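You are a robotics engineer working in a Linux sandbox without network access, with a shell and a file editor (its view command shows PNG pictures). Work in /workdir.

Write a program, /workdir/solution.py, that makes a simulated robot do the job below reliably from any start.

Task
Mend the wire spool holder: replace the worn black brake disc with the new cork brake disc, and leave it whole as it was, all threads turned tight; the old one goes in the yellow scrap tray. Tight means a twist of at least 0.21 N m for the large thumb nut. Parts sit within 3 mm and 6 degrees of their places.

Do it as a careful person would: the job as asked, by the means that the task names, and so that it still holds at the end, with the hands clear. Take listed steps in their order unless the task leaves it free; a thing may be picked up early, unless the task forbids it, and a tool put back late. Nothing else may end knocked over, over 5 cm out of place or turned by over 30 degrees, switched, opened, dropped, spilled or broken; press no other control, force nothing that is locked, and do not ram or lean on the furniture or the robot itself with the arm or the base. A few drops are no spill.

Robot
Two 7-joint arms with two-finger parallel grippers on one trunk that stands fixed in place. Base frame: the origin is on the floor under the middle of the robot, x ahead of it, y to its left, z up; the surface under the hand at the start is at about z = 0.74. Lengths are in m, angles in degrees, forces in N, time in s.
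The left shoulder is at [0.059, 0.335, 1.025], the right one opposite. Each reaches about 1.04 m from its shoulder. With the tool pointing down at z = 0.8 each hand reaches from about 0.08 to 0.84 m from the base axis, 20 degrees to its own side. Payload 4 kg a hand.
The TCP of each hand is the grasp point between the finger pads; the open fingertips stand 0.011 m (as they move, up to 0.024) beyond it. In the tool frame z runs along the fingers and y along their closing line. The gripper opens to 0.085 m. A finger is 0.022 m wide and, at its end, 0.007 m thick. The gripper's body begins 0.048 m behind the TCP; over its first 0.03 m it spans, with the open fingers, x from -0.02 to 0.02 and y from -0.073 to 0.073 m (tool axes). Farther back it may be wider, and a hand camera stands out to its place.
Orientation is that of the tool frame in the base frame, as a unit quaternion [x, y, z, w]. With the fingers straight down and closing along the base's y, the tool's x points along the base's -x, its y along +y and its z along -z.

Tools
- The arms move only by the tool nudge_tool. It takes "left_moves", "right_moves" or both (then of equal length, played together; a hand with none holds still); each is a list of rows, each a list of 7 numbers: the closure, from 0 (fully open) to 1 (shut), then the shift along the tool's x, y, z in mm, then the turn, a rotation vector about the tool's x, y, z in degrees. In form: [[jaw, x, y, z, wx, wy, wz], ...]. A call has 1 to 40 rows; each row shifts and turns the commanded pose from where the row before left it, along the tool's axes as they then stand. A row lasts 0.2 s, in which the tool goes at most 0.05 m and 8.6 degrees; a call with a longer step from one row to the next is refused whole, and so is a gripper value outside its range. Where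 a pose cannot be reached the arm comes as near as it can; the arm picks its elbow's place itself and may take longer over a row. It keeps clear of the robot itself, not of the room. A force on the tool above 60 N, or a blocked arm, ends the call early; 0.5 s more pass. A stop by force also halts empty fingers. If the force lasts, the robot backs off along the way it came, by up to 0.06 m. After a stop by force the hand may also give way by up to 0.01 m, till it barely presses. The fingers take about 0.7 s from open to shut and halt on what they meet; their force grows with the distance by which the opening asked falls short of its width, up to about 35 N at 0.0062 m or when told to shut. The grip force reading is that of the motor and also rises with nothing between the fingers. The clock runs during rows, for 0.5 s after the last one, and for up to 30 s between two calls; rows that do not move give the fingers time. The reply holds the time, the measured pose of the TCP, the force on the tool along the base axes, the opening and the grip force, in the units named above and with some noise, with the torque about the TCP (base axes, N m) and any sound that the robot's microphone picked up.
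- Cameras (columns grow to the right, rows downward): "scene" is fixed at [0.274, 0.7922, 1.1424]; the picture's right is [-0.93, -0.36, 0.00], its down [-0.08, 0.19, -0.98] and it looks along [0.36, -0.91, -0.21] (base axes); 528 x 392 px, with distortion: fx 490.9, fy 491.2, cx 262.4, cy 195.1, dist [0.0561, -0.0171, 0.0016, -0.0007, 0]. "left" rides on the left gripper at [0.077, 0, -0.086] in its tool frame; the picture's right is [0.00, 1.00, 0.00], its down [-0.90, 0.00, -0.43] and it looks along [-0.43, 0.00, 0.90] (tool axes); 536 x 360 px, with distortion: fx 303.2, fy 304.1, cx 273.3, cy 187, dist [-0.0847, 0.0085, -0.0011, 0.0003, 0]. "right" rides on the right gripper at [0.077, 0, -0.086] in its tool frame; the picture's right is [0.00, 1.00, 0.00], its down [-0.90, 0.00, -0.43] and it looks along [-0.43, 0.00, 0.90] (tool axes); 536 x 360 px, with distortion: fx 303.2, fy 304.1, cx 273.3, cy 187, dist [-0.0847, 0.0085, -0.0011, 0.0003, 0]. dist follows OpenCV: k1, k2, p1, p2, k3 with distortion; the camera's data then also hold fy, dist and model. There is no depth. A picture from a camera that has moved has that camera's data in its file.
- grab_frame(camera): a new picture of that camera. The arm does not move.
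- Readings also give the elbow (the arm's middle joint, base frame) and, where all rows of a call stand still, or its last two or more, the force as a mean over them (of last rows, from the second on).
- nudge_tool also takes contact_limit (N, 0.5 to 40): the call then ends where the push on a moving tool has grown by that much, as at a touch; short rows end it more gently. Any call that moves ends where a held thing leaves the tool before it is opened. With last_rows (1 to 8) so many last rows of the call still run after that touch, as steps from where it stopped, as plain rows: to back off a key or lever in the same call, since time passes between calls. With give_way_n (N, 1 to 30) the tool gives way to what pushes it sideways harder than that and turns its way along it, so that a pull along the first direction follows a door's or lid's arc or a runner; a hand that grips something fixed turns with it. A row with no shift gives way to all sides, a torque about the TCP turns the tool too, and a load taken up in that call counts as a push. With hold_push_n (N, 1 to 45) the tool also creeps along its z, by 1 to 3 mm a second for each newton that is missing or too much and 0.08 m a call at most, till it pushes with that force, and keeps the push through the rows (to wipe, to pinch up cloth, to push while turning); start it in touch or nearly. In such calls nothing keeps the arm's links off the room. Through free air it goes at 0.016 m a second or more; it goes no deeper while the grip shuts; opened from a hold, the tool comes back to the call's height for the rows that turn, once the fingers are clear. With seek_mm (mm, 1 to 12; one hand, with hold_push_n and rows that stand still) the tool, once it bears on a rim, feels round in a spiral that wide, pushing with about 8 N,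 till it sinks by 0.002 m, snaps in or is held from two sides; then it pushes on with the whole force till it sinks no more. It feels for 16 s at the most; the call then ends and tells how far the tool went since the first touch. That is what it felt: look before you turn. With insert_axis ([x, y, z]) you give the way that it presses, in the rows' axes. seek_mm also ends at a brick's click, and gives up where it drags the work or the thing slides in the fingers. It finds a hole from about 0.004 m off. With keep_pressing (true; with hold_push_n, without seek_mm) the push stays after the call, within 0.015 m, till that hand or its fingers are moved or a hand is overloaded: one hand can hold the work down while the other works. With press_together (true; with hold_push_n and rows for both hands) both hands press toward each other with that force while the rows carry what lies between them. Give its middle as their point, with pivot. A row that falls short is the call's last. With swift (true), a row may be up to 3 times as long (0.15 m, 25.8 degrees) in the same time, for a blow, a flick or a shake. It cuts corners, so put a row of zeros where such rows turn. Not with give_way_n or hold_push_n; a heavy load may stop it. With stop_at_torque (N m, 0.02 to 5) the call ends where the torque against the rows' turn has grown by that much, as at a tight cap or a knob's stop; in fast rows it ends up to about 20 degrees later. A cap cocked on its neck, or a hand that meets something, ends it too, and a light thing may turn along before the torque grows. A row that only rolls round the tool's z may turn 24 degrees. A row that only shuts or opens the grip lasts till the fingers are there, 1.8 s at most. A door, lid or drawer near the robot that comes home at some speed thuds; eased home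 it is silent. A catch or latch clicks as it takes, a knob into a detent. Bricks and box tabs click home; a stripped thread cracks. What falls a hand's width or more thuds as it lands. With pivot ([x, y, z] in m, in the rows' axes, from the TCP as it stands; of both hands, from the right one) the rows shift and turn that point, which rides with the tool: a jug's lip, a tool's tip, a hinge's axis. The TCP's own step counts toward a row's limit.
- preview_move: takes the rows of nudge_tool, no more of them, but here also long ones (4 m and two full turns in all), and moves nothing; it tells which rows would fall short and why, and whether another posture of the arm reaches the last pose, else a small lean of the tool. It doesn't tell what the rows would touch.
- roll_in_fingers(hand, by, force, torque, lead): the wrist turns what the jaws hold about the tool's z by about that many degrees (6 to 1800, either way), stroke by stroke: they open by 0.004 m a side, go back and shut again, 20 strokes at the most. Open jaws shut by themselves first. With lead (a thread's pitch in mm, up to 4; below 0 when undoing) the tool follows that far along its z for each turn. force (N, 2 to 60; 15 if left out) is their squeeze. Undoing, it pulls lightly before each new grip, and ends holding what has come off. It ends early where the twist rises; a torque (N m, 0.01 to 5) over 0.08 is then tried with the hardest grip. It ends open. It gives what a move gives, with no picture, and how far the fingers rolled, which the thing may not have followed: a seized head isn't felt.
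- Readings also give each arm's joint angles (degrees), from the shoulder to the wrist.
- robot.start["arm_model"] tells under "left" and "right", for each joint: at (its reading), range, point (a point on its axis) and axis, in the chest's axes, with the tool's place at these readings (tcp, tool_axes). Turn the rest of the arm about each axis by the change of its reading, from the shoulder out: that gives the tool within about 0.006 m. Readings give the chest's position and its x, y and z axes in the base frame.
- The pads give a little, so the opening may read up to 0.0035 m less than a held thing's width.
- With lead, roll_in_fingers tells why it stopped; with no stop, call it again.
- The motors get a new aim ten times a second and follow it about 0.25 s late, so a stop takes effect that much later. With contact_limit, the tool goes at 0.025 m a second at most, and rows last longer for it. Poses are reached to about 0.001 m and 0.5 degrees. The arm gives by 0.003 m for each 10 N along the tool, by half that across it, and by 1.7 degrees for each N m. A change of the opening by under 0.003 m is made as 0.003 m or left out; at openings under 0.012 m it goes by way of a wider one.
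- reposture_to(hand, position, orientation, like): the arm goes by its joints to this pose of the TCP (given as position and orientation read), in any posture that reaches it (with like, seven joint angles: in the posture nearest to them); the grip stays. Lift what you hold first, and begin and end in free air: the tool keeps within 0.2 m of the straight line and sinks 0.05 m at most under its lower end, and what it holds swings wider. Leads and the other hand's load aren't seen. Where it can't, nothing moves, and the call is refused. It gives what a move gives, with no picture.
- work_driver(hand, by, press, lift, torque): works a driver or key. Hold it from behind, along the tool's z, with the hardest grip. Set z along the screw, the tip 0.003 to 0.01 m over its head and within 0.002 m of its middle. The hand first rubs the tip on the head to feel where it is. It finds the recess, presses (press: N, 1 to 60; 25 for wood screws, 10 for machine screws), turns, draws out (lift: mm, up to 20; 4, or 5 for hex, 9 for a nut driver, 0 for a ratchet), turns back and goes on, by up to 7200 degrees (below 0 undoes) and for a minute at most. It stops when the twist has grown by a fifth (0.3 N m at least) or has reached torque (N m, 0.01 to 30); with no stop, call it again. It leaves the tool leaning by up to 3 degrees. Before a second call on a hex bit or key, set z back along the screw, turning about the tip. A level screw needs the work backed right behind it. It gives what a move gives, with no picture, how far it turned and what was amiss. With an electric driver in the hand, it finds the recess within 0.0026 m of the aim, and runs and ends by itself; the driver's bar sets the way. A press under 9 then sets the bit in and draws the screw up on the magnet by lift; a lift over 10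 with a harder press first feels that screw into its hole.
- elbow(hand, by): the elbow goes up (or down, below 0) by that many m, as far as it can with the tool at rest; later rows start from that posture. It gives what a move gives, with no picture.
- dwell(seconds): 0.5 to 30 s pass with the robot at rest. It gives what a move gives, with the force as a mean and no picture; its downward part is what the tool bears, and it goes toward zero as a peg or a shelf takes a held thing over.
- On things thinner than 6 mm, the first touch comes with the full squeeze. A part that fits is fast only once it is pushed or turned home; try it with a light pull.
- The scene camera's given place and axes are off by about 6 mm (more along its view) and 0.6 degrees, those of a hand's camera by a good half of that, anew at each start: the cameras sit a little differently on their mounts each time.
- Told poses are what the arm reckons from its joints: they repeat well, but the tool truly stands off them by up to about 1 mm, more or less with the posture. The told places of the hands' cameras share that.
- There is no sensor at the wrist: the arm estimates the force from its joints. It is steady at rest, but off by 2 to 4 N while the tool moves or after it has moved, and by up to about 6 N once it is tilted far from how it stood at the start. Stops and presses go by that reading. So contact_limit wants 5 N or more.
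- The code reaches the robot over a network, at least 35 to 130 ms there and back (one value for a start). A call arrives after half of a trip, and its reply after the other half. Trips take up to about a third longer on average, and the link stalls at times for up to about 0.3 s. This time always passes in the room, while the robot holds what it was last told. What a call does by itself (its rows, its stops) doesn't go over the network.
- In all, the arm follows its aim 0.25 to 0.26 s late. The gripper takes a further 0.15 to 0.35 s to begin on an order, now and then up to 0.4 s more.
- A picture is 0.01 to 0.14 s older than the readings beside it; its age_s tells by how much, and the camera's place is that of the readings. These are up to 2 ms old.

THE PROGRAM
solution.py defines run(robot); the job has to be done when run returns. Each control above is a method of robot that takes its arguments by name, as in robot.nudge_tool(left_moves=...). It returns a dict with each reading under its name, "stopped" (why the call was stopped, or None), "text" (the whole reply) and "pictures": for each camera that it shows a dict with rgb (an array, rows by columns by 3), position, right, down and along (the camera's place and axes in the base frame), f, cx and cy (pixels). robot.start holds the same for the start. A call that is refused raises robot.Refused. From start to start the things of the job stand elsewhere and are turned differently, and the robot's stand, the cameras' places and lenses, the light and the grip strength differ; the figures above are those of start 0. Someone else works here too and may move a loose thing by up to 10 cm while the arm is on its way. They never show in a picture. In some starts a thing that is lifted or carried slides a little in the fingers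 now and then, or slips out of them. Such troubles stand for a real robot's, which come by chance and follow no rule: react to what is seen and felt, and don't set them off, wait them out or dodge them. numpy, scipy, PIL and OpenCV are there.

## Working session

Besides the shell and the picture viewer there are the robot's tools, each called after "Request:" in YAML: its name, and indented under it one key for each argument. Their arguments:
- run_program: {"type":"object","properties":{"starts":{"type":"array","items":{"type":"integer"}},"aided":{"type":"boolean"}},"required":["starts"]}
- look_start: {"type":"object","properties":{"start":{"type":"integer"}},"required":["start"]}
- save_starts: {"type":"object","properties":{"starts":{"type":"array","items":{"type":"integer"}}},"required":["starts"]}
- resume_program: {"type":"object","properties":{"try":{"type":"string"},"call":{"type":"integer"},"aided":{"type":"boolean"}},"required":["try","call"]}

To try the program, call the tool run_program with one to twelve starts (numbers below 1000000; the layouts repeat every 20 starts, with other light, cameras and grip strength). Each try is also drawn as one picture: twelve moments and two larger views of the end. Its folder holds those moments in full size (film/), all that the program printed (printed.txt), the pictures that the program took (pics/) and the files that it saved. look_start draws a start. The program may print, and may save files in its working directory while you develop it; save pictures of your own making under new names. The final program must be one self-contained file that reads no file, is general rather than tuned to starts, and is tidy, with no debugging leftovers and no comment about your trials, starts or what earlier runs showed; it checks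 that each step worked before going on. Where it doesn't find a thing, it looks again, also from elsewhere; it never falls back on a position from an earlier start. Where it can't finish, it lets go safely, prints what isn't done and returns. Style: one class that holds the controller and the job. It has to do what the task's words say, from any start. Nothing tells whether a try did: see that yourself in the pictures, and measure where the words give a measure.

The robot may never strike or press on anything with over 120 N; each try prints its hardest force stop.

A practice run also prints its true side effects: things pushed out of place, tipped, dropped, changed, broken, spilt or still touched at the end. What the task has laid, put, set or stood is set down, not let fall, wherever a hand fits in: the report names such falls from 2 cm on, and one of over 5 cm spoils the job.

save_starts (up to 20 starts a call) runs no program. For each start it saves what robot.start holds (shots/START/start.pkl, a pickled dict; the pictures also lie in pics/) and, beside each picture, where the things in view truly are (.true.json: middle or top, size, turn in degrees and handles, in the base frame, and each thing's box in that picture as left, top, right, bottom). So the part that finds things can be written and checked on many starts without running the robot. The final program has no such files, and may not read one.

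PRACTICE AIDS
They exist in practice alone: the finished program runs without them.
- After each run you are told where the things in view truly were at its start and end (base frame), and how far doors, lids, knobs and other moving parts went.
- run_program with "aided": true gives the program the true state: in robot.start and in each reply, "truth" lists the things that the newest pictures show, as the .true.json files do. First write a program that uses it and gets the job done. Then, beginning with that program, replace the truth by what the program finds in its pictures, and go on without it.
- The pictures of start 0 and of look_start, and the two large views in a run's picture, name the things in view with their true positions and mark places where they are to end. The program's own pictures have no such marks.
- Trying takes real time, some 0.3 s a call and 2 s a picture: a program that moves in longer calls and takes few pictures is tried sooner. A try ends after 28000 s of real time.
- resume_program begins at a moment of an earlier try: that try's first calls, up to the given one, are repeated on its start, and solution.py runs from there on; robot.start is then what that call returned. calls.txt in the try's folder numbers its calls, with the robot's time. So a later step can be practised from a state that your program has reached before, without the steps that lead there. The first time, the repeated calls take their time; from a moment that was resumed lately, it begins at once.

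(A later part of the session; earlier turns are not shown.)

```bash
cd /workdir; cat src/15_shapes.py src/20_see.py
```

```text
    # ---------------------------------------------------------------- shapes

    @staticmethod
    def height(name):
        return PARTS[name].outline[-1][1]

    @staticmethod
    def radius(name):
        return max(radius for radius, _ in PARTS[name].outline)

    def depth(self, name, axis):
        """How far a part reaches below its middle."""
        lean = np.hypot(axis[0], axis[1])
        return max(radius * lean - (height - self.height(name) / 2) * axis[2] for radius, height in PARTS[name].outline)

    def resting(self, name, place, floor, axis=UP):
        """The pose, a middle and an axis, of a part that rests on a floor."""
        return SimpleNamespace(at=place * FLAT + (floor + self.depth(name, axis)) * UP, axis=axis)

    def seated(self, name):
        return self.resting(name, self.holder.at, PARTS[name].seat)

    def in_hand(self):
        position, axes = self.pose()
        return SimpleNamespace(at=position + axes @ self.held.at, axis=axes @ self.held.axis)

    @staticmethod
    def apart(first, second):
        return np.linalg.norm((first.at - second.at) * FLAT)

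    @staticmethod
    def lean(pose):
        return np.degrees(np.arccos(np.clip(pose.axis[2], -1.0, 1.0)))

    def local(self, frame, points):
        ahead = self.level(frame.yaw)
        return (points - frame.at) @ np.column_stack([ahead, np.cross(UP, ahead)])

    def world(self, frame, spots):
        ahead = self.level(frame.yaw)
        return frame.at + np.asarray(spots) @ np.array([ahead, np.cross(UP, ahead)])

    def within(self, frame, half, point):
        return (np.abs(self.local(frame, point)) < half).all()

    def floor_at(self, point):
        for frame, half, z in ((self.holder, FOOT_HALF, FOOT_Z), (self.tray, TRAY_HALF, TRAY_FLOOR_Z),
                               (self.board, self.board.half, BOARD_Z)):
            if frame and self.within(frame, half, point):
                return z
        return BENCH_Z

    def behind_board(self, points):
        return self.local(self.board, points)[..., 1] - self.board.half[1]

    @staticmethod
    def circle(axis, count):
        """Unit vectors all round an axis."""
        first = np.cross(axis, [1.0, 0.0, 0.0] if abs(axis[0]) < 0.7 else [0.0, 1.0, 0.0])
        first /= np.linalg.norm(first)
        turns = np.linspace(0, 2 * np.pi, count, endpoint=False)[:, None]
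        return np.cos(turns) * first + np.sin(turns) * np.cross(axis, first)

    def part_points(self, name, pose):
        ring, middle = self.circle(pose.axis, 12), self.height(name) / 2
        return np.vstack([pose.at + (height - middle) * pose.axis + radius * ring for radius, height in PARTS[name].outline])

    @staticmethod
    def block(xs, ys, zs):
        return np.stack(np.meshgrid(xs, ys, zs), -1).reshape(-1, 3)

    @staticmethod
    def tip(opening):
        """How far the fingertips stand beyond the TCP."""
        return np.interp(opening, [0.018, 0.03, 0.04, 0.05, 0.06, 0.07, 0.085],
                         [0.0241, 0.0234, 0.0224, 0.0211, 0.019, 0.0163, 0.0111])

    def finger_points(self, opening):
        """Points over one finger and its links, in the tool's frame."""
        tip, half = self.tip(opening), opening / 2
        return np.vstack([
            self.block([-PAD_HALF, 0, PAD_HALF], [half, half + 0.008], tip - np.linspace(0, 0.036, 4)),
            *[self.block([-0.0135, 0, 0.0135], half + 0.013 + out, tip - 0.03 - out) for out in np.linspace(0, 0.018, 5)],
            self.block([-0.0195, 0, 0.0195], [half + 0.002, half + 0.013], [tip - 0.04, tip - 0.055])])

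    def hand_points(self, opening):
        """Points over the fingers, the gripper, its camera and the wrist, in the tool's frame."""
        finger, knuckle, ring = self.finger_points(opening), max(opening / 2 + 0.03, 0.06), self.circle(UP, 18)
        return np.vstack([
            finger, finger * [1, -1, 1],
            self.block([-0.02, 0, 0.02], np.linspace(-knuckle, knuckle, 11), np.linspace(-0.05, -0.096, 5)),
            self.block([-0.055, -0.04], np.linspace(-0.022, 0.022, 4), np.linspace(-0.085, -0.12, 4)),
            self.block([0.07, 0.085, 0.1], np.linspace(-0.022, 0.022, 4), [-0.085, -0.11]),
            self.block([0.06, 0.09], np.linspace(-0.045, 0.045, 7), [-0.15, -0.19]),
            *[radius * ring + z * UP for radius, z in np.linspace((0.039, -0.1), (0.052, -0.36), 14)]])

    def on_foot(self, holder):
        things = {name: self.resting(name, holder.at, PARTS[name].seat) for name in ["spindle"] + self.stack}
        things["post"] = self.resting("post", self.world(holder, POST_AT), FOOT_Z)
        return things

    def solids(self, skip=()):
        """The round things that can hide others, with their poses."""
        things = {name: pose for name, pose in self.loose.items() if name not in self.fallen}
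        if self.holder:
            things.update(self.on_foot(self.holder))
        if self.held:
            things[self.held.name] = self.in_hand()
        return {name: pose for name, pose in things.items() if name not in skip}

    def round_edges(self, name, pose, eye):
        """Points along the rims and the outline of a round thing, and the edges' directions there."""
        part, middle = PARTS[name], self.height(name) / 2
        points, ways = [], []
        for radius, height in part.outline + [(part.hole, 0), (part.hole, 2 * middle)] * (part.hole > 0):
            ring = self.circle(pose.axis, int(16 + 1500 * radius))
            points.append(pose.at + (height - middle) * pose.axis + radius * ring)
            ways.append(np.cross(pose.axis, ring))
        towards = eye - pose.at - ((eye - pose.at) @ pose.axis) * pose.axis
        distance = np.linalg.norm(towards) + 1e-9
        for (radius, low), (upper, high) in zip(part.outline, part.outline[1:]):
            if radius == upper and high - low > 0.012:
                heights = np.arange(low + 0.003, high - 0.002, 0.002)[:, None]
                cosine = min(radius / distance, 1.0)
                for sine in np.sqrt(1 - cosine ** 2) * np.array([1, -1]):
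                    out = radius * (cosine * towards + sine * np.cross(pose.axis, towards)) / distance
                    points.append(pose.at + (heights - middle) * pose.axis + out)
                    ways.append(np.tile(pose.axis, (len(heights), 1)))
        return np.vstack(points), np.vstack(ways)

    def box_edges(self, frame, half, top, eye):
        """The same for the outline of a flat box on the board."""
        corners = self.world(frame, half * [[1, 1], [-1, 1], [-1, -1], [1, -1], [1, 1]])
        shares, points, ways = np.linspace(0.07, 0.93, 30)[:, None], [], []
        for start, end in zip(corners, corners[1:]):
            way = (end - start) / np.linalg.norm(end - start)
            z = BOARD_Z if np.cross(way, UP) @ (eye - start) > 0 else top
            points.append(start + shares * (end - start) + z * UP)
            ways.append(np.tile(way, (len(shares), 1)))
        return np.vstack(points), np.vstack(ways)

    def holder_edges(self, holder, eye):
        """The same for the holder: its foot and all that stands on it."""
        edges = [self.box_edges(holder, FOOT_HALF, FOOT_Z - FOOT_BEVEL, eye)]
        edges += [self.round_edges(name, pose, eye) for name, pose in self.on_foot(holder).items()]
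        return tuple(np.vstack(column) for column in zip(*edges))

    # ---------------------------------------------------------------- measuring in pictures

    def look(self):
        """A new picture from the hand at rest, made ready for measuring."""
        self.call("dwell", seconds=0.5)
        picture = self.call("grab_frame", camera="left")["pictures"]["left"]
        rgb = cv2.GaussianBlur(np.asarray(picture["rgb"], np.float32), (0, 0), 0.8)
        logs = np.log(rgb + 6.0)
        light = cv2.GaussianBlur(rgb.mean(2), (0, 0), 5.0)[..., None] + 40.0
        view = SimpleNamespace(
            lens=picture, eye=np.array(picture["position"], float),
            axes=np.column_stack([picture["right"], picture["down"], picture["along"]]),
            tint=logs[..., [0, 2]] - logs[..., [1]],
            glare=(rgb[..., 1] > 245).astype(np.float32),
            slopes=[np.gradient(rgb, axis=axis) / light for axis in (1, 0)],
            clear=np.zeros(rgb.shape[:2], np.uint8))
        view.clear[4:-4, 4:-4] = 1
        position, axes = self.pose()
        for side in (1, -1):
            finger = self.finger_points(self.opening + 0.001) * [1, side, 1]
            for piece in (finger, np.vstack([finger[finger[:, 2] < -0.012], KNUCKLE * [1, side, 1]])):
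                hull = cv2.convexHull(self.project(view, position + piece @ axes.T).astype(np.int32))
                cv2.fillConvexPoly(view.clear, hull, 0)
        view.clear = cv2.erode(view.clear, np.ones((5, 5), np.uint8))
        return view

    def project(self, view, points, mount=None):
        """The pixels of points; those beside or behind the camera come out beyond the picture's border."""
        mount = self.mount if mount is None else mount
        seen = ((points - view.eye) @ view.axes - mount[:3]) @ Rotation.from_rotvec(mount[3:]).as_matrix()
        depth = np.maximum(seen[..., 2], np.hypot(seen[..., 0], seen[..., 1]) / 3 + 1e-6)
        x, y = seen[..., 0] / depth, seen[..., 1] / depth
        lens, square = view.lens, np.minimum(x * x + y * y, 1.7)
        k1, k2, p1, p2, k3 = lens.get("dist", [0.0] * 5)
        bend = 1 + square * (k1 + square * (k2 + square * k3))
        return np.stack([
            lens["cx"] + lens["f"] * (x * bend + 2 * p1 * x * y + p2 * (square + 2 * x * x)),
            lens["cy"] + lens.get("fy", lens["f"]) * (y * bend + 2 * p2 * x * y + p1 * (square + 2 * y * y))], -1)

    @staticmethod
    def sample(image, pixels):
        """An image's values at pixels, zero outside it."""
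        values = cv2.remap(image, pixels.reshape(-1, pixels.shape[-2], 2).astype(np.float32), None, cv2.INTER_LINEAR)
        return values.reshape(pixels.shape[:-1] + image.shape[2:])

    def contrast(self, view, pixels, normals):
        """How strong an edge runs through each pixel across the given normal."""
        across, down = (self.sample(slope, pixels) for slope in view.slopes)
        return np.linalg.norm(across * normals[..., :1] + down * normals[..., 1:], axis=-1)

    def balance(self, view):
        """Takes the board's colour from a picture: a common one that has the bench's common beside it."""
        bins = np.arange(-1.01, 1.02, 0.02)
        counts = cv2.GaussianBlur(np.histogram2d(*view.tint[view.clear > 0].T, bins=[bins, bins])[0], (0, 0), 1.5)
        bench = np.roll(counts, -np.round(np.array(TINTS["bench"][0][:2]) / 0.02).astype(int), (0, 1))
        near = bins[list(np.unravel_index((counts * (bench + 0.02 * counts)).argmax(), counts.shape))] + 0.01
        self.white = np.median(view.tint[np.linalg.norm(view.tint - near, axis=2) < 0.06], axis=0)

    def likeness(self, view, colour):
        """For each pixel, from 0 to 1, how near it is to one of TINTS."""
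        off = [((view.tint - self.white - tint) ** 2).sum(2) / spread ** 2 for *tint, spread in TINTS[colour]]
        return (np.exp(-0.5 * np.min(off, axis=0)) * view.clear).astype(np.float32)

    def mapped(self, view, colour, z):
        """The cells of GRID that show a colour, true for what lies at the height z."""
        return self.sample(self.likeness(view, colour), self.project(view, GRID + z * UP)) > 0.4

    def patches(self, cells):
        """The patches that cells of GRID form, largest first, each as the rectangle round it."""
        cells = cv2.morphologyEx(cells.astype(np.uint8), cv2.MORPH_CLOSE, np.ones((3, 3), np.uint8))
        cells = cv2.morphologyEx(cells, cv2.MORPH_OPEN, np.ones((3, 3), np.uint8))
        found = []
        for outline in cv2.findContours(cells, cv2.RETR_EXTERNAL, cv2.CHAIN_APPROX_NONE)[0]:
            corners = GRID[0, 0] + CELL * cv2.boxPoints(cv2.minAreaRect(outline)) @ SIDEWAYS
            short, long = sorted(np.diff(corners[:3], axis=0), key=np.linalg.norm)
            found.append(SimpleNamespace(
                at=corners.mean(0), yaw=self.heading_of(long) % 180.0 - 180.0,
                half=(np.linalg.norm([long, short], axis=1) + CELL) / 2, area=cv2.contourArea(outline)))
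        return sorted(found, key=lambda patch: -patch.area)

    def visible(self, view, points, solids):
        rays = view.eye - points
        lengths = np.linalg.norm(rays, axis=1)[:, None]
        shares = np.hstack([np.arange(0.001, 0.04, 0.0015) / lengths, np.linspace(0.04 / lengths, 0.97, 70)[..., 0].T])
        steps = points[:, None] + shares[..., None] * rays[:, None]
        seen = self.sample(view.clear, self.project(view, points)) > 0
        for name, pose in solids.items():
            radii, heights = np.transpose(PARTS[name].outline)
            along = (steps - pose.at) @ pose.axis
            out = np.sqrt(np.maximum(((steps - pose.at) ** 2).sum(2) - along ** 2, 0))
            wall = np.interp(along + heights[-1] / 2, heights, radii, left=0, right=0)
            seen &= ~((out < wall - 0.0001) & (out > PARTS[name].hole + 0.0001)).any(1)
        return seen

    def fit(self, views, model, spread, search=()):
        """Finds the values at which a model's edges lie on those in the pictures.

        model(values, eye) gives the edges' points and directions, the solids that may hide them and the
        camera's mount. spread: how far from zero each value is expected; search: how far the first few are
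        tried beforehand. Returns the values and the share of the visible edges that the pictures bear out.
        """
        spread = np.array(spread, float)
        values = np.zeros(len(spread))
        for reach in (3.0, 3.0, 2.0, 1.5):
            rates, gaps = [], []
            for view in views:
                points, ways, solids, mount = model(values, view.eye)
                seen = self.visible(view, points, solids)
                if seen.sum() < 12:
                    continue
                pixels = self.project(view, points[seen], mount)
                along = self.project(view, (points + 0.0005 * ways)[seen], mount) - pixels
                normals = along[:, ::-1] * [1, -1] / (np.linalg.norm(along, axis=1)[:, None] + 1e-9)
                moved = [model(values + step, view.eye) for step in np.diag(spread / 50)]
                rate = np.stack([(self.project(view, each[0][seen], each[3]) - pixels) * 50 for each in moved], -1)
                shifts = self.best_shifts(view, pixels, normals, rate[..., :len(search)] * search / spread[:len(search)])
                rates.append(np.einsum("pik,pi->pk", rate, normals))
                gaps.append(self.edge_gaps(view, pixels + shifts, normals, reach) + (shifts * normals).sum(1))
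            if not gaps:
                return values, 0.0
            rates, gaps, search = np.vstack(rates), np.concatenate(gaps), ()
            rates, found = rates[np.isfinite(gaps)], gaps[np.isfinite(gaps)]
            weights = np.ones(len(found))
            for _ in range(7):
                step = np.linalg.solve(rates.T * weights @ rates + np.eye(len(spread)),
                                       rates.T * weights @ found - values / spread)
                weights = 1 / (1 + ((found - rates @ step) / (0.3 * reach)) ** 2)
            values = values + step * spread
        return values, (np.abs(found - rates @ step) < 0.9).sum() / len(gaps)

    def best_shifts(self, view, pixels, normals, spans):
        """Tries the mixtures of some ways to shift the pixels, each from -1 to 1, for the one that meets most edges."""
        ways = spans.shape[2]
        if not ways:
            return np.zeros_like(pixels)
        counts = np.ceil(np.linalg.norm(spans, axis=1).mean(0) / 1.5).clip(1, 40 if ways < 3 else 10).astype(int)
        tries = np.stack(np.meshgrid(*[np.linspace(-1, 1, 2 * count + 1) for count in counts]), -1).reshape(-1, ways)
        shifts = np.einsum("pik,tk->tpi", spans, tries)
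        strength = self.contrast(view, pixels + shifts, normals)
        return shifts[(strength / (strength + 2 * EDGE)).mean(1).argmax()]

    def edge_gaps(self, view, pixels, normals, reach):
        """How far along each normal the picture's edge lies, in pixels; infinite where there is none."""
        offsets = np.arange(-reach - 0.5, reach + 0.51, 0.5)
        strength = self.contrast(view, pixels[:, None] + offsets[:, None] * normals[:, None], normals[:, None])
        before, here, after = strength[:, :-2], strength[:, 1:-1], strength[:, 2:]
        peaks = (here >= before) & (here > after) & (here > EDGE)
        best = (peaks * np.sqrt(here) * np.exp(-(offsets[1:-1] / reach) ** 2)).argmax(1)
        before, here, after = (each[np.arange(len(best)), best] for each in (before, here, after))
        fine = 0.25 * (after - before) / np.maximum(2 * here - before - after, 1e-6)
        return np.where(peaks.any(1), offsets[1:-1][best] + fine, np.inf)

    def fit_part(self, views, name, pose, shifts, search, turns=()):
        """Fits a part that may have shifted along some vectors and turned about others, by about their lengths."""
        others, count = self.solids((name,)), len(shifts)

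        def posed(values):
            axis = Rotation.from_rotvec(values[count:] @ np.reshape(turns, (-1, 3))).apply(pose.axis)
            rise = self.depth(name, axis) - self.depth(name, pose.axis)
            return SimpleNamespace(at=pose.at + values[:count] @ shifts + rise * UP, axis=axis)

        def model(values, eye):
            now = posed(values)
            return *self.round_edges(name, now, eye), {**others, name: now}, self.mount

        values, support = max((self.fit(views, model, np.ones(count + len(turns)), each) for each in ((), search)),
                              key=lambda fit: fit[1])
        found = posed(values)
        found.support = support
        return found

    def fit_holder(self, views, place, yaw, search=(), with_mount=False):
        """Fits the holder with all that is on its spindle, and if asked the camera's mount as well."""
        others = self.solids(("spindle", "post", *self.stack))

        def posed(values):
            return SimpleNamespace(at=place + values[:2] @ SIDEWAYS, yaw=yaw + values[2],
                                   mount=self.mount + values[3:] if with_mount else self.mount)

        def model(values, eye):
            now = posed(values)
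            return *self.holder_edges(now, eye), {**others, **self.on_foot(now)}, now.mount

        values, support = self.fit(views, model, [0.005, 0.005, 3.0] + ([0.003] * 3 + [0.007] * 3) * with_mount, search)
        found = posed(values)
        found.support = support
        return found

    def fit_tray(self, view, tray):
        """Fits the tray near a place; returns None unless the picture bears it out."""
        solids = self.solids()

        def posed(values):
            return SimpleNamespace(at=tray.at + values[:2] @ SIDEWAYS, yaw=tray.yaw + values[2])

        def model(values, eye):
            return *self.box_edges(posed(values), TRAY_HALF, TRAY_RIM_Z - 0.001, eye), solids, self.mount

        values, support = self.fit([view], model, [0.005, 0.005, 3.0], (0.012, 0.012, 5.0))
        return posed(values) if support > 0.72 else None

    def shows(self, view, name, pose):
        """Whether a fitted part is borne out by its edges and, if it stands, by the colour of its top, unless that glares."""
        if pose.support < BORNE_OUT or self.lean(pose) > 45:
            return pose.support >= BORNE_OUT
        radius = (2 * PARTS[name].outline[-1][0] + PARTS[name].hole) / 3
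        points = pose.at + self.height(name) / 2 * pose.axis + radius * self.circle(pose.axis, 36)
        points = points[self.visible(view, points, self.solids((name,)))]
        likely = np.maximum(self.likeness(view, name), view.glare * (pose.support > 0.7))
        return len(points) > 5 and self.sample(likely, self.project(view, points)).mean() > 0.2

    # ---------------------------------------------------------------- finding things

    def find_holder(self, view):
        for patch in self.patches(self.mapped(view, "foot", FOOT_Z)):
            if np.abs(patch.half - FOOT_HALF).max() < 0.025:
                holder = max((self.fit_holder([view], patch.at, patch.yaw + turn, (0.015, 0.015, 4.0))
                              for turn in (0, 90, 180, 270)), key=lambda each: each.support)
                if holder.support > BORNE_OUT:
                    return holder
        return None

    def find_tray(self, view):
        for patch in self.patches(self.mapped(view, "tray", (BOARD_Z + TRAY_RIM_Z) / 2)):
            if (patch.half > TRAY_HALF - 0.005).all() and (patch.half < TRAY_HALF + 0.02).all():
                return patch
        return None

    def map_board(self, views):
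        """Finds the board, and for each cell of GRID how far the bare board reaches round it."""
        cells = np.any([self.mapped(view, "board", BOARD_Z) for view in views], axis=0).astype(np.uint8)
        cells = cv2.morphologyEx(cells, cv2.MORPH_CLOSE, np.ones((5, 5), np.uint8))
        patches = self.patches(cv2.morphologyEx(cells, cv2.MORPH_OPEN, np.ones((9, 9), np.uint8)))
        if not patches:
            raise RuntimeError("the board is not in sight")
        self.board = patches[0]
        self.board.bare = CELL * cv2.distanceTransform(cells, cv2.DIST_L2, 5)

    def off_holder(self, pose):
        return all(self.apart(pose, thing) > 0.016 for thing in self.on_foot(self.holder).values())

    def poses_for(self, view, name):
        """Upright poses where a picture has patches that may be a part, the nearest to its last place first."""
        z, poses = BOARD_Z + self.height(name), []
        size = max(self.radius(name), self.height(name) / 2)
        for patch in self.patches(self.mapped(view, name, z)):
            if 0.5 * size < patch.half[0] < 2.2 * size and self.behind_board(patch.at) < 0.05:
                ray = patch.at + z * UP - view.eye
                for floor in (FOOT_Z, TRAY_FLOOR_Z, BOARD_Z, BENCH_Z):
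                    place = view.eye + ray * (floor + self.height(name) - view.eye[2]) / ray[2]
                    if self.floor_at(place) == floor:
                        poses.append(self.resting(name, place, floor))
        last = self.loose.get(name, self.holder)
        return sorted(filter(self.off_holder, poses), key=lambda pose: self.apart(pose, last))[:6]

    def find_part(self, view, name):
        """The pose in a picture of a loose part that lies as it did or stands elsewhere, or None."""
        last = self.loose.get(name)
        if last:
            turns = [0.1 * UP] * int(5 < self.lean(last) < 175)
            pose = self.fit_part([view], name, last, 0.005 * SIDEWAYS, (2.0, 2.0), turns)
            if self.shows(view, name, pose):
                return pose
        for upright in self.poses_for(view, name):
            pose = self.fit_part([view], name, upright, 0.005 * SIDEWAYS, (3.0, 3.0))
            if self.shows(view, name, pose) and self.off_holder(pose):
                return pose
        return None

    def fit_any_way_up(self, views, name, place):
        """The best of all the ways in which a part can lie at about a place, flat being the likeliest."""
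        floor, reach = self.floor_at(place), 1.0 + max(self.radius(name), self.height(name) / 2) / 0.005
        fits = [self.fit_part(views, name, self.resting(name, place, floor, axis), 0.005 * SIDEWAYS, (reach, reach))
                for axis in [UP] + [-UP] * (name in ONE_WAY_UP)]
        for lean, headings in ((20, range(0, 360, 45)), (90, range(0, 360 if name in ONE_WAY_UP else 180, 20))):
            for heading in headings:
                axes = self.axes(heading, lean)
                fits.append(self.fit_part(views, name, self.resting(name, place, floor, -axes[:, 2]),
                                          np.diag([0.005, 0.005, 0.001]), (reach, reach),
                                          [0.15 * axes[:, 0], (0.1 if lean < 90 else 0.01) * axes[:, 1]]))
        return max(fits, key=lambda fit: fit.support + 0.06 * (abs(fit.axis[2]) == 1.0))

    def examine(self, name, place):
        """Looks at a place from three sides; returns the pose of a part that lies there any way up, or None."""
        views = []
        self.set_jaw(FULL_OPENING)
        for heading in (-170.0, -60.0, 50.0, -5.0, -115.0):
            position = place * FLAT + 0.06 * self.level(heading) + OVER_Z * UP
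            if len(views) < 3 and np.isfinite(self.pose_cost(position, heading, 0.0, FULL_OPENING, ())):
                self.travel(position, heading, 0.0)
                views.append(self.look())
        pose = self.fit_any_way_up(views, name, place)
        return pose if pose.support > BORNE_OUT + 0.1 and self.off_holder(pose) else None

    def find_on_spindle(self, view, name, underside):
        """The pose of a part that is on the spindle at about a height, or None."""
        pose = self.resting(name, self.holder.at, underside)
        found = self.fit_part([view], name, pose, np.diag([0.001, 0.001, 0.003]), (1.0, 1.0, 2.0))
        fits = self.apart(found, pose) < 0.004 and abs(found.at[2] - pose.at[2]) < 0.005
        return found if fits and self.shows(view, name, found) else None

    def lookouts(self):
        """Goes from lookout to lookout and yields a picture from each."""
        if not self.held:
            self.set_jaw(FULL_OPENING)
        self.go_home()
        for x, y, heading, tilt in LOOKOUTS:
            if not self.move([x, y, LOOKOUT_Z], heading, tilt):
                self.go_home()
                self.move([x, y, LOOKOUT_Z], heading, tilt)
            yield self.look()

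    def search(self, what, find):
        """Looks from the lookouts until find gives something for a picture."""
        for view in self.lookouts():
            found = find(view)
            if found:
                return found
        raise RuntimeError(f"the {what} is not in sight")

    def miss(self, name, near, why):
        """Notes that a part is not where it should be, and ends the step."""
        if name in self.stack:
            self.stack.remove(name)
        self.loose[name] = self.resting(name, near, self.floor_at(near))
        self.fallen.add(name)
        raise RuntimeError(why)
```

```bash
cd /workdir; cat src/30_plan.py src/40_hand.py
```

```text
    # ---------------------------------------------------------------- room and reach

    def room(self, points, skip=()):
        """The least distance from the points to the things on the bench, each taken as solid from its top down."""
        def beside_box(frame, half):
            out = np.abs(self.local(frame, points)) - half
            return np.where(out.max(1) > 0, np.linalg.norm(np.maximum(out, 0), axis=1), out.max(1))

        def beside_post(place, radius):
            return np.linalg.norm((points - place)[:, :2], axis=1) - radius

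        things = [(beside_box(self.holder, FOOT_HALF), FOOT_Z),
                  (beside_post(self.world(self.holder, POST_AT), 0.009), POST_Z)]
        if "stack" not in skip:
            things += [(beside_post(self.holder.at, 0.018), PARTS["cork disc"].seat),
                       (beside_post(self.holder.at, 0.005), TIP_Z)]
            things += [(beside_post(self.holder.at, self.radius(name)), PARTS[name].seat + self.height(name))
                       for name in self.stack]
        if self.tray:
            things.append((np.abs(beside_box(self.tray, TRAY_HALF - 0.0015)) - 0.0015, TRAY_RIM_Z))
        for name, pose in self.loose.items():
            if name not in skip:
                shape = self.part_points(name, pose)
                things.append((beside_post(pose.at, np.linalg.norm((shape - pose.at)[:, :2], axis=1).max()),
                               shape[:, 2].max()))
        least = min(np.hypot(np.maximum(beside, 0), np.maximum(points[:, 2] - top, 0)).min() for beside, top in things)
        # The leaflet stands behind the board and leans away from it.
        return min(least, (0.025 + 0.33 * (points[:, 2] - BENCH_Z) - self.behind_board(points)).min())

    def strain(self, position, axes):
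        """How near a pose is to the limits of the arm: 0 at ease, 1 or more out of reach."""
        model = self.robot.start["arm_model"]["left"]
        shoulder, elbow, wrist = np.array(model["point"])[[1, 3, 5]]
        upper, fore = np.linalg.norm(elbow - shoulder), np.linalg.norm(wrist - elbow)
        way = (position - np.linalg.norm(model["tcp"] - wrist) * axes[:, 2]
               - shoulder - np.array(self.reading["chest position"]))
        span = np.linalg.norm(way)
        far, near = (span - 0.58) / (upper + fore - 0.008 - 0.58), (0.38 - span) / 0.09
        if max(far, near) >= 1:
            return max(far, near)
        way /= span
        along = (span ** 2 + fore ** 2 - upper ** 2) / (2 * span)
        above = UP - way[2] * way
        forearm = (along * way - np.sqrt(fore ** 2 - along ** 2) * above / np.linalg.norm(above)) / fore
        upper_arm = span * way - fore * forearm
        lean = np.degrees(np.arctan2(upper_arm @ self.level(self.heading_of(way)), upper_arm[2]))
        bend = np.degrees(np.arccos(np.clip(forearm @ axes[:, 2], -1.0, 1.0)))
        # The shoulder may turn over where the upper arm stands upright, and the wrist where it is straight.
        return max(0.0, far, near, (bend - 95.0) / 20.0, min((15.0 - lean) / 13.0, 0.95), min((40.0 - bend) / 30.0, 0.95))

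    @staticmethod
    def tilt_for(name):
        return 0.0 if name == "nut" else SLANT

    def grasp_at(self, name, pose, heading, tilt, back=0.0):
        """Where the TCP stands to hold a part: the pads' ends round its middle or a little back, over its underside."""
        part, axes = PARTS[name], self.axes(heading, tilt)
        below = PAD_HALF * (abs(axes[2, 0]) + abs(axes[2, 2]))
        rise = max(0.0, below + part.lift - self.depth(name, pose.axis))
        return pose.at + rise * UP - back * self.level(heading) - (self.tip(part.width) - PAD_HALF) * axes[:, 2]

    def pose_cost(self, position, heading, tilt, opening, skip):
        """How awkward a pose of the hand is: infinite if it is out of reach or there is no room for it."""
        axes = self.axes(heading, tilt)
        strain = max(self.strain(position, axes), self.strain(position + 0.06 * UP, axes))
        room = self.room(position + self.hand_points(opening) @ axes.T, skip) if strain < 1 else 0.0
        if room < 0.0015:
            return np.inf
        turn = abs(heading - self.favoured) / 100
        return strain ** 2 + turn * (0.6 + turn) + 3 * max(0.0, 1 - room / 0.012) ** 2

    def grasp_cost(self, name, pose, heading, tilt, back=0.0):
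        skip = (name, "stack") if self.apart(pose, self.holder) < 0.005 else (name,)
        position = self.grasp_at(name, pose, heading, tilt, back)
        return self.pose_cost(position, heading, tilt, PARTS[name].width + PLAY, skip)

    def best_grasp(self, name, pose, tilt, headings=HEADINGS):
        """The heading at which the hand best fits round a part, with its cost: infinite if none does."""
        cost, heading = min((self.grasp_cost(name, pose, heading, tilt), heading) for heading in headings)
        return SimpleNamespace(cost=cost, heading=heading, tilt=tilt)

    def heading_for(self, name, pose, tilt):
        grasp = self.best_grasp(name, pose, tilt)
        if np.isinf(grasp.cost):
            raise RuntimeError(f"the hand does not fit round the {name}")
        return grasp.heading

    def free_spot(self, name, tilt):
        """An upright pose on the bare board, near the holder and in no other thing's way, and the heading for it."""
        spots, choices = GRID[::12, ::12][self.board.bare[::12, ::12] > self.radius(name) + 0.02], []
        for spot in spots:
            pose = self.resting(name, spot, BOARD_Z)
            if self.apart(pose, self.holder) < 0.4 and self.floor_at(spot) == BOARD_Z:
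                room = self.room(self.part_points(name, pose))
                if room > 0.02:
                    choices.append((4 * self.apart(pose, self.holder) + 40 * max(0.0, 0.05 - room), pose))
        least, best = np.inf, None
        for cost, pose in sorted(choices, key=lambda choice: choice[0]):
            if cost >= least:
                break
            grasps = [self.best_grasp(name, pose, each, HEADINGS[::3]) for each in dict.fromkeys((tilt, self.tilt_for(name)))]
            cost += sum(grasp.cost for grasp in grasps)
            if cost < least and self.leaves_way_to_cork(name, pose):
                least, best = cost, (pose, grasps[0].heading)
        if best is None:
            raise RuntimeError(f"there is no free place on the board for the {name}")
        return best

    def leaves_way_to_cork(self, name, pose):
        cork = self.loose.get("cork disc")
        if cork is None:
            return True
        before = self.best_grasp("cork disc", cork, SLANT, HEADINGS[::3])
        self.loose[name] = pose
        after = self.grasp_cost("cork disc", cork, before.heading, SLANT)
        del self.loose[name]
        return after <= before.cost + 0.2

    def travel(self, position, heading, tilt):
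        """Goes up, across and down to a pose, as low as the things in between allow."""
        start, end = np.array([*self.aim[0], self.heading, self.tilt]), np.array([*position, heading, tilt])
        widest = max(self.opening, FULL_OPENING * (1 - self.jaw))
        body = np.vstack([self.hand_points(share * widest) for share in (0.0, 0.5, 1.0)])
        if self.held:
            body = np.vstack([body, self.part_points(self.held.name, self.held)])

        def stations(corners):
            return np.vstack([np.linspace(a, b, 2 + int(max(np.linalg.norm((b - a)[:2]) / 0.015, np.hypot(*(b - a)[3:]) / 5)))
                              for a, b in zip(corners, corners[1:])])

        def worst(corners):
            return max(self.strain(each[:3] * FLAT + OVER_Z * UP, self.axes(*each[3:])) for each in stations(corners))

        # Turn on the way, or else before or after it.
        corners = min([start, end], [start, np.r_[start[:3], end[3:]], end], [start, np.r_[end[:3], start[3:]], end],
                      key=lambda each: max(worst(each), 0.9) + 0.02 * len(each))
        sweep = np.vstack([each[:3] * FLAT + body @ self.axes(*each[3:]).T for each in stations(corners)])
        z = max(min(start[2], end[2]), BOARD_Z + 0.02 - sweep[:, 2].min())
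        sweep = sweep[sweep[:, 2] < 0.2]
        while z < TIP_Z + 0.1 and self.room(sweep + z * UP) < 0.01:
            z += 0.01
        legs = [np.r_[each[:2], z, each[3:]] for each in corners] + [end]
        for last, leg in zip([start] + legs, legs):
            if np.abs(leg - last).max() > 0.0002 and not self.move(leg[:3], *leg[3:]):
                raise RuntimeError("the arm did not get where it was sent")
            if np.linalg.norm((leg - last)[:2]) > 0.02 or np.abs(leg - last)[3:].max() > 10.0:
                self.raise_elbow()

    # ---------------------------------------------------------------- taking and laying down

    def hold(self, name, pose):
        position, axes = self.pose()
        self.held = SimpleNamespace(name=name, at=axes.T @ (pose.at - position), axis=axes.T @ pose.axis)
        self.loose.pop(name, None)
        if name in self.stack:
            self.stack.remove(name)

    def close_on(self, name, pose):
        self.open_to(0.0)
        if not -0.005 < self.opening - PARTS[name].width < 0.003:
            self.open_to(PARTS[name].width + PLAY)
            raise RuntimeError(f"the fingers did not close on the {name}")
        self.hold(name, pose)

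    def let_go(self):
        name, self.held = self.held.name, None
        self.open_to(PARTS[name].width + PLAY)

    def check_hold(self, view):
        """Measures where the part sits in the fingers; returns by how much that differs, or None if it is not seen."""
        name, before = self.held.name, self.in_hand()
        closing = self.pose()[1][:, 1]
        shifts = np.array([0.004 * np.cross(closing, UP), 0.004 * UP, 0.001 * closing])
        pose = self.fit_part([view], name, before, shifts, (2.0, 3.0))
        if not self.shows(view, name, pose):
            return None
        # The depth in a single picture is rough, so a small change of height counts for none.
        if abs(pose.at[2] - before.at[2]) < 0.002:
            pose.at[2] = before.at[2]
        self.hold(name, pose)
        return pose.at - before.at

    def tool_for(self, pose, heading, tilt):
        return pose.at - self.axes(heading, tilt) @ self.held.at

    def take(self, name, heading, tilt, back=0.0):
        """Takes a loose part if it is still where it was; else notes where it is now. Returns whether it is held."""
        def still_there(slack):
            pose = self.find_part(self.look(), name)
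            if pose is None:
                self.miss(name, self.loose[name].at, f"the {name} is no longer where it was")
            before, self.loose[name] = self.loose[name], pose
            return self.apart(pose, before) < slack and abs(pose.axis @ before.axis) > 0.98

        clear = 2 * self.depth(name, self.loose[name].axis) + 0.03
        self.set_jaw(PARTS[name].width + PLAY)
        self.travel(self.grasp_at(name, self.loose[name], heading, tilt, back) + clear * UP, heading, tilt)
        if not (still_there(0.008) and still_there(0.001)):
            return False
        position = self.grasp_at(name, self.loose[name], heading, tilt, back)
        self.move(position + clear * UP)
        self.creep_to(position[2])
        self.settle()
        if not still_there(0.003):
            self.move(position + clear * UP)
            return False
        self.close_on(name, self.loose[name])
        return True

    def pick(self, name):
        """Takes a loose part, upright and at the tilt that the spindle calls for."""
        for _ in range(8):
            pose = self.loose[name]
            grasp = self.best_grasp(name, pose, self.tilt_for(name))
            if self.lean(pose) > 8 or np.isinf(grasp.cost):
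                self.rearrange(name)
            elif self.take(name, grasp.heading, grasp.tilt):
                return
        raise RuntimeError(f"the {name} could not be taken")

    def rearrange(self, name):
        """Gets a part that has tipped or lies in a tight place nearer to standing on a free spot."""
        cost, grasp, after = min(self.ways_to_right(name))
        if np.isinf(cost):
            self.drag_clear(name)
        elif self.take(name, *grasp):
            self.park(after)
        else:
            return
        place = self.loose[name].at
        self.loose[name] = self.examine(name, place) or self.miss(name, place, f"the {name} has got away")

    def ways_to_right(self, name):
        """Yields ways to take a loose part: the cost, the grasp, and the tilt at which to set the part down."""
        pose = self.loose[name]
        holds = [(tilt, 0.0) for tilt in np.linspace(*TILTS, 11)] + [(0.0, 0.006), (0.0, -0.006)]
        for heading in [*HEADINGS, self.heading_of(pose.axis), self.heading_of(-pose.axis)]:
            aside = abs(self.axes(heading, 0.0)[:, 1] @ pose.axis)
            lean = np.degrees(np.arctan2(pose.axis @ self.level(heading), pose.axis[2]))
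            turns = lean + (360 if name in ONE_WAY_UP else 180) * np.array([-1, 0, 1])
            for tilt, back in holds * int(aside < 0.3):
                cost = self.grasp_cost(name, pose, heading, tilt, back) + 5 * aside + 150 * abs(back)
                for turn in turns:
                    after = float(np.clip(tilt + turn, *TILTS))
                    short = abs(tilt + turn - after)
                    # A flat part that is let go a little past its edge falls onto its face.
                    if short <= (25 if abs(turn) < 150 else 70.5):
                        yield cost + short / 25 + max(0.0, -min(tilt, after)) / 45, (heading, tilt, back), after
                yield cost + 10, (heading, tilt, back), tilt

    def drag_clear(self, name):
        """Sets the shut fingers on a part that they do not fit round and draws it into the open."""
        pose = self.loose[name]
        rim = self.part_points(name, pose) * FLAT + pose.at[2] * UP
        top = pose.at + (self.depth(name, pose.axis) + self.tip(0.0)) * UP

        def openness(way):
            rooms = [min(self.room(rim + share * way, (name,)), 0.03) for share in (0.25, 0.5, 1.0)]
            return sum(rooms) - 0.03 * (self.floor_at(pose.at + 1.5 * way) == BENCH_Z)

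        way = max(0.04 * self.circle(UP, 16), key=openness)
        cost, heading = min((sum(self.pose_cost(end, heading, 0.0, 0.0, (name,)) for end in (top, top + way)), heading)
                            for heading in HEADINGS)
        if np.isinf(cost):
            raise RuntimeError(f"the hand does not reach the {name}")
        self.set_jaw(0.0)
        self.travel(top + 0.02 * UP, heading, 0.0)
        self.feel(-0.035)
        self.move(self.aim[0] + way, step=0.003, hold_push_n=8.0)
        self.move(self.aim[0] + 0.04 * UP)
        self.loose[name] = self.resting(name, pose.at + way, self.floor_at(pose.at + way))

    def park(self, tilt):
        pose, heading = self.free_spot(self.held.name, tilt)
        self.set_down(pose.at, BOARD_Z, heading, tilt)

    def set_down(self, place, floor, heading, tilt):
        """Lowers the part in the hand till it rests, lets go and sees that it is there."""
        name = self.held.name
        pose = self.resting(name, place, floor, self.axes(heading, tilt) @ self.held.axis)
        self.travel(self.tool_for(pose, heading, tilt) + 0.05 * UP, heading, tilt)
        self.check_hold(self.look())
        for _ in range(2):
            self.feel(pose.at[2] - self.in_hand().at[2] - 0.012)
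            if self.in_hand().at[2] - pose.at[2] < 0.004:
                break
            self.check_hold(self.look())
        if self.in_hand().at[2] - pose.at[2] > 0.012:
            raise RuntimeError(f"something is in the way where the {name} should go")
        self.loose[name] = self.resting(name, self.in_hand().at, floor)
        self.let_go()
        self.move(self.aim[0] + (self.height(name) + 0.035) * UP)
        if self.lean(pose) < 30:
            self.loose[name] = (self.find_part(self.look(), name)
                                or self.miss(name, place, f"the {name} is not where it was set down"))

    # ---------------------------------------------------------------- at the spindle

    def look_at_holder(self, tilt, heading=None):
        """Brings the hand over the spindle, measures anew where that stands, and returns the picture."""
        name = self.stack[-1] if self.stack else MENDED[0]
        for _ in range(4):
            facing = self.heading_for(name, self.seated(name), tilt) if heading is None else heading
            self.travel(self.grasp_at(name, self.seated(name), facing, tilt) * FLAT + OVER_Z * UP, facing, tilt)
            view = self.look()
            holder = self.fit_holder([view], self.holder.at, self.holder.yaw, (0.006, 0.006))
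            if holder.support < BORNE_OUT:
                holder = self.find_holder(view) or self.search("holder", self.find_holder)
            before, self.holder = self.holder, holder
            if self.apart(holder, before) < 0.003:
                if tilt:
                    self.holder.at = self.spindle_tip(view)
                return view
        raise RuntimeError("the holder does not stand still")

    def spindle_tip(self, view):
        """The spindle's place by the rim of its end alone, which lies as near the camera as a part in the hand."""
        ring, solids = self.circle(UP, 48), self.solids(("spindle",))

        def model(values, _):
            points = self.holder.at + values[:2] @ SIDEWAYS + TIP_Z * UP + (PARTS["spindle"].outline[-1][0] + values[2]) * ring
            return points, np.cross(UP, ring), solids, self.mount

        values, support = self.fit([view], model, [0.0007, 0.0007, 0.0002])
        return self.holder.at + values[:2] @ SIDEWAYS * (support > 0.7 and np.hypot(*values[:2]) < 0.0015)

    def lift_off(self):
        """Draws the part in the hand straight up till it is clear of the spindle."""
        for _ in range(3):
            short = TIP_Z + 0.012 - self.in_hand().at[2] + self.height(self.held.name) / 2
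            if short < 0.004:
                return
            self.creep_to(self.aim[0][2] + short, 12.0)
            self.check_hold(self.look())
        raise RuntimeError(f"the {self.held.name} does not come off the spindle")

    def take_off(self):
        """Takes the top part off the spindle."""
        name = self.stack[-1]
        self.set_jaw(PARTS[name].width + PLAY)
        if not self.find_on_spindle(self.look_at_holder(SLANT), name, PARTS[name].seat):
            self.miss(name, self.holder.at, f"the {name} is not on the spindle")
        position = self.grasp_at(name, self.seated(name), self.heading, SLANT)
        self.move(position * FLAT + OVER_Z * UP)
        self.creep_to(position[2])
        self.settle()
        self.close_on(name, self.seated(name))
        self.lift_off()

    def lower_onto_spindle(self, heading, rest):
        """Threads the part in the hand over the spindle, down to where its underside should come to rest."""
        name, tilt = self.held.name, self.tilt_for(self.held.name)

        def over(gap):
            return self.tool_for(self.resting(name, self.holder.at, TIP_Z + gap), heading, tilt)

        def gap():
            return self.in_hand().at[2] - self.height(name) / 2 - rest

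        self.travel(over(0.02), heading, tilt)
        view = self.look()
        slid = self.check_hold(view)
        if slid is None or np.linalg.norm(slid * FLAT) > 0.004 or abs(slid[2]) > 0.4 * self.height(name):
            raise RuntimeError(f"the {name} has slid in the fingers")
        if not tilt:
            holder = self.fit_holder([view], self.holder.at, self.holder.yaw, (0.004, 0.004))
            if holder.support < BORNE_OUT:
                raise RuntimeError("the holder is no longer where it was")
            self.holder = holder
        self.move(over(0.005))
        self.settle(self.held.at)
        for _ in range(4):
            self.feel(-gap() - 0.008)
            if gap() > 0.003:
                self.check_hold(self.look())
            if gap() < -0.006:
                break
            if gap() <= 0.003:
                return
            self.play([[self.jaw] + STILL] * 5, hold_push_n=5.0, seek_mm=3.0, insert_axis=(-self.pose()[1][2]).tolist())
            self.aim_here()
        raise RuntimeError(f"the {name} does not go onto the spindle")

    def put_on(self, name):
        self.pick(name)
        self.lower_onto_spindle(self.heading_for(name, self.seated(name), SLANT), PARTS[name].seat)
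        self.let_go()
        self.stack.append(name)
        self.creep_to(OVER_Z, 12.0)
        if not self.find_on_spindle(self.look_at_holder(SLANT), name, PARTS[name].seat):
            self.miss(name, self.holder.at, f"the {name} does not sit on the spindle")

    # ---------------------------------------------------------------- the thumb nut

    def reach_round_nut(self, heading):
        """Sets the open fingers round the nut on the spindle; returns its pose."""
        self.set_jaw(PARTS["nut"].width + PLAY)
        view = self.look_at_holder(0.0, heading)
        fits = [self.find_on_spindle(view, "nut", PARTS["nut"].seat + turns * PITCH) for turns in (0, 3, THREAD_TURNS)]
        if not any(fits):
            self.miss("nut", self.holder.at, "the nut is not on the spindle")
        nut = max(filter(None, fits), key=lambda fit: fit.support)
        position = self.grasp_at("nut", nut, heading, 0.0)
        self.move(position * FLAT + OVER_Z * UP)
        self.creep_to(position[2])
        self.settle()
        return nut

    def thread_holds(self):
        """Tries with a light pull whether the nut in the fingers is on its thread."""
        start = self.aim[0]
        held = self.feel(0.009, 6.0) < 0.004
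        if held:
            self.move(start, step=0.005)
        return held

    def regrip(self, heading):
        self.open_to(PARTS["nut"].width + PLAY)
        self.roll(heading)
        self.settle()

    def undo_nut(self):
        """Unscrews the nut and lifts it off."""
        nut = self.reach_round_nut(STROKE[0])
        turns = (nut.at[2] - self.seated("nut").at[2]) / PITCH
        above = self.pose()[0][2] - nut.at[2]
        for _ in range(11):
            self.open_to(0.0)
            turns += self.roll(STROKE[1], PITCH) / 360
            if turns > THREAD_TURNS - 1.0 and not self.thread_holds():
                self.hold("nut", SimpleNamespace(at=self.pose()[0] - above * UP, axis=UP))
                self.lift_off()
                self.roll(HOME_HEADING)
                return
            self.regrip(STROKE[0])
        raise RuntimeError("the nut does not come off its thread")

    def start_nut(self):
        """Sets the nut on the spindle, starts it on its thread and runs it nearly down."""
        self.pick("nut")
        self.travel(self.tool_for(self.resting("nut", self.holder.at, TIP_Z + 0.02), HOME_HEADING, 0.0), HOME_HEADING, 0.0)
        self.roll(STROKE[1])
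        self.lower_onto_spindle(STROKE[1], PARTS["nut"].seat + THREAD_TURNS * PITCH)
        self.held = None
        self.stack.append("nut")
        for _ in range(3):
            self.move(self.aim[0] - 0.0007 * UP)
            turns = self.roll(STROKE[0], PITCH) / 360
            if self.thread_holds():
                break
            self.feel(-0.015)
            self.regrip(STROKE[1])
            self.open_to(0.0)
        else:
            self.open_to(PARTS["nut"].width + PLAY)
            raise RuntimeError("the nut does not catch its thread")
        for _ in range(8):
            if turns + (STROKE[1] - STROKE[0]) / 360 > THREAD_TURNS - 0.4:
                break
            self.regrip(STROKE[1])
            self.open_to(0.0)
            turns += self.roll(STROKE[0], PITCH) / 360
        self.open_to(PARTS["nut"].width + PLAY)
        self.creep_to(OVER_Z, 12.0)

    def bears(self, twist, most):
        """Turns the nut on by at most so many degrees; returns whether the twist was reached."""
        reply = self.call("roll_in_fingers", hand="left", by=most, lead=1000 * PITCH, force=15, torque=twist)
        return "rose to the torque" in (reply["stopped"] or "")

    def tighten_nut(self):
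        """Turns the nut until it bears the twist, and sees that it is down on the stack."""
        self.reach_round_nut(0.0)
        borne = any(self.bears(twist, 720) for twist in TWISTS)
        for _ in range(2):
            self.bears(LAST_TWIST, 90)
        self.aim_here()
        self.open_to(PARTS["nut"].width + PLAY)
        self.creep_to(OVER_Z, 12.0)
        nut = self.find_on_spindle(self.look_at_holder(0.0, self.favoured), "nut", PARTS["nut"].seat)
        self.tight = bool(borne and nut and nut.at[2] - self.seated("nut").at[2] < 0.002)
        if not self.tight:
            raise RuntimeError("the nut is not tight")
```

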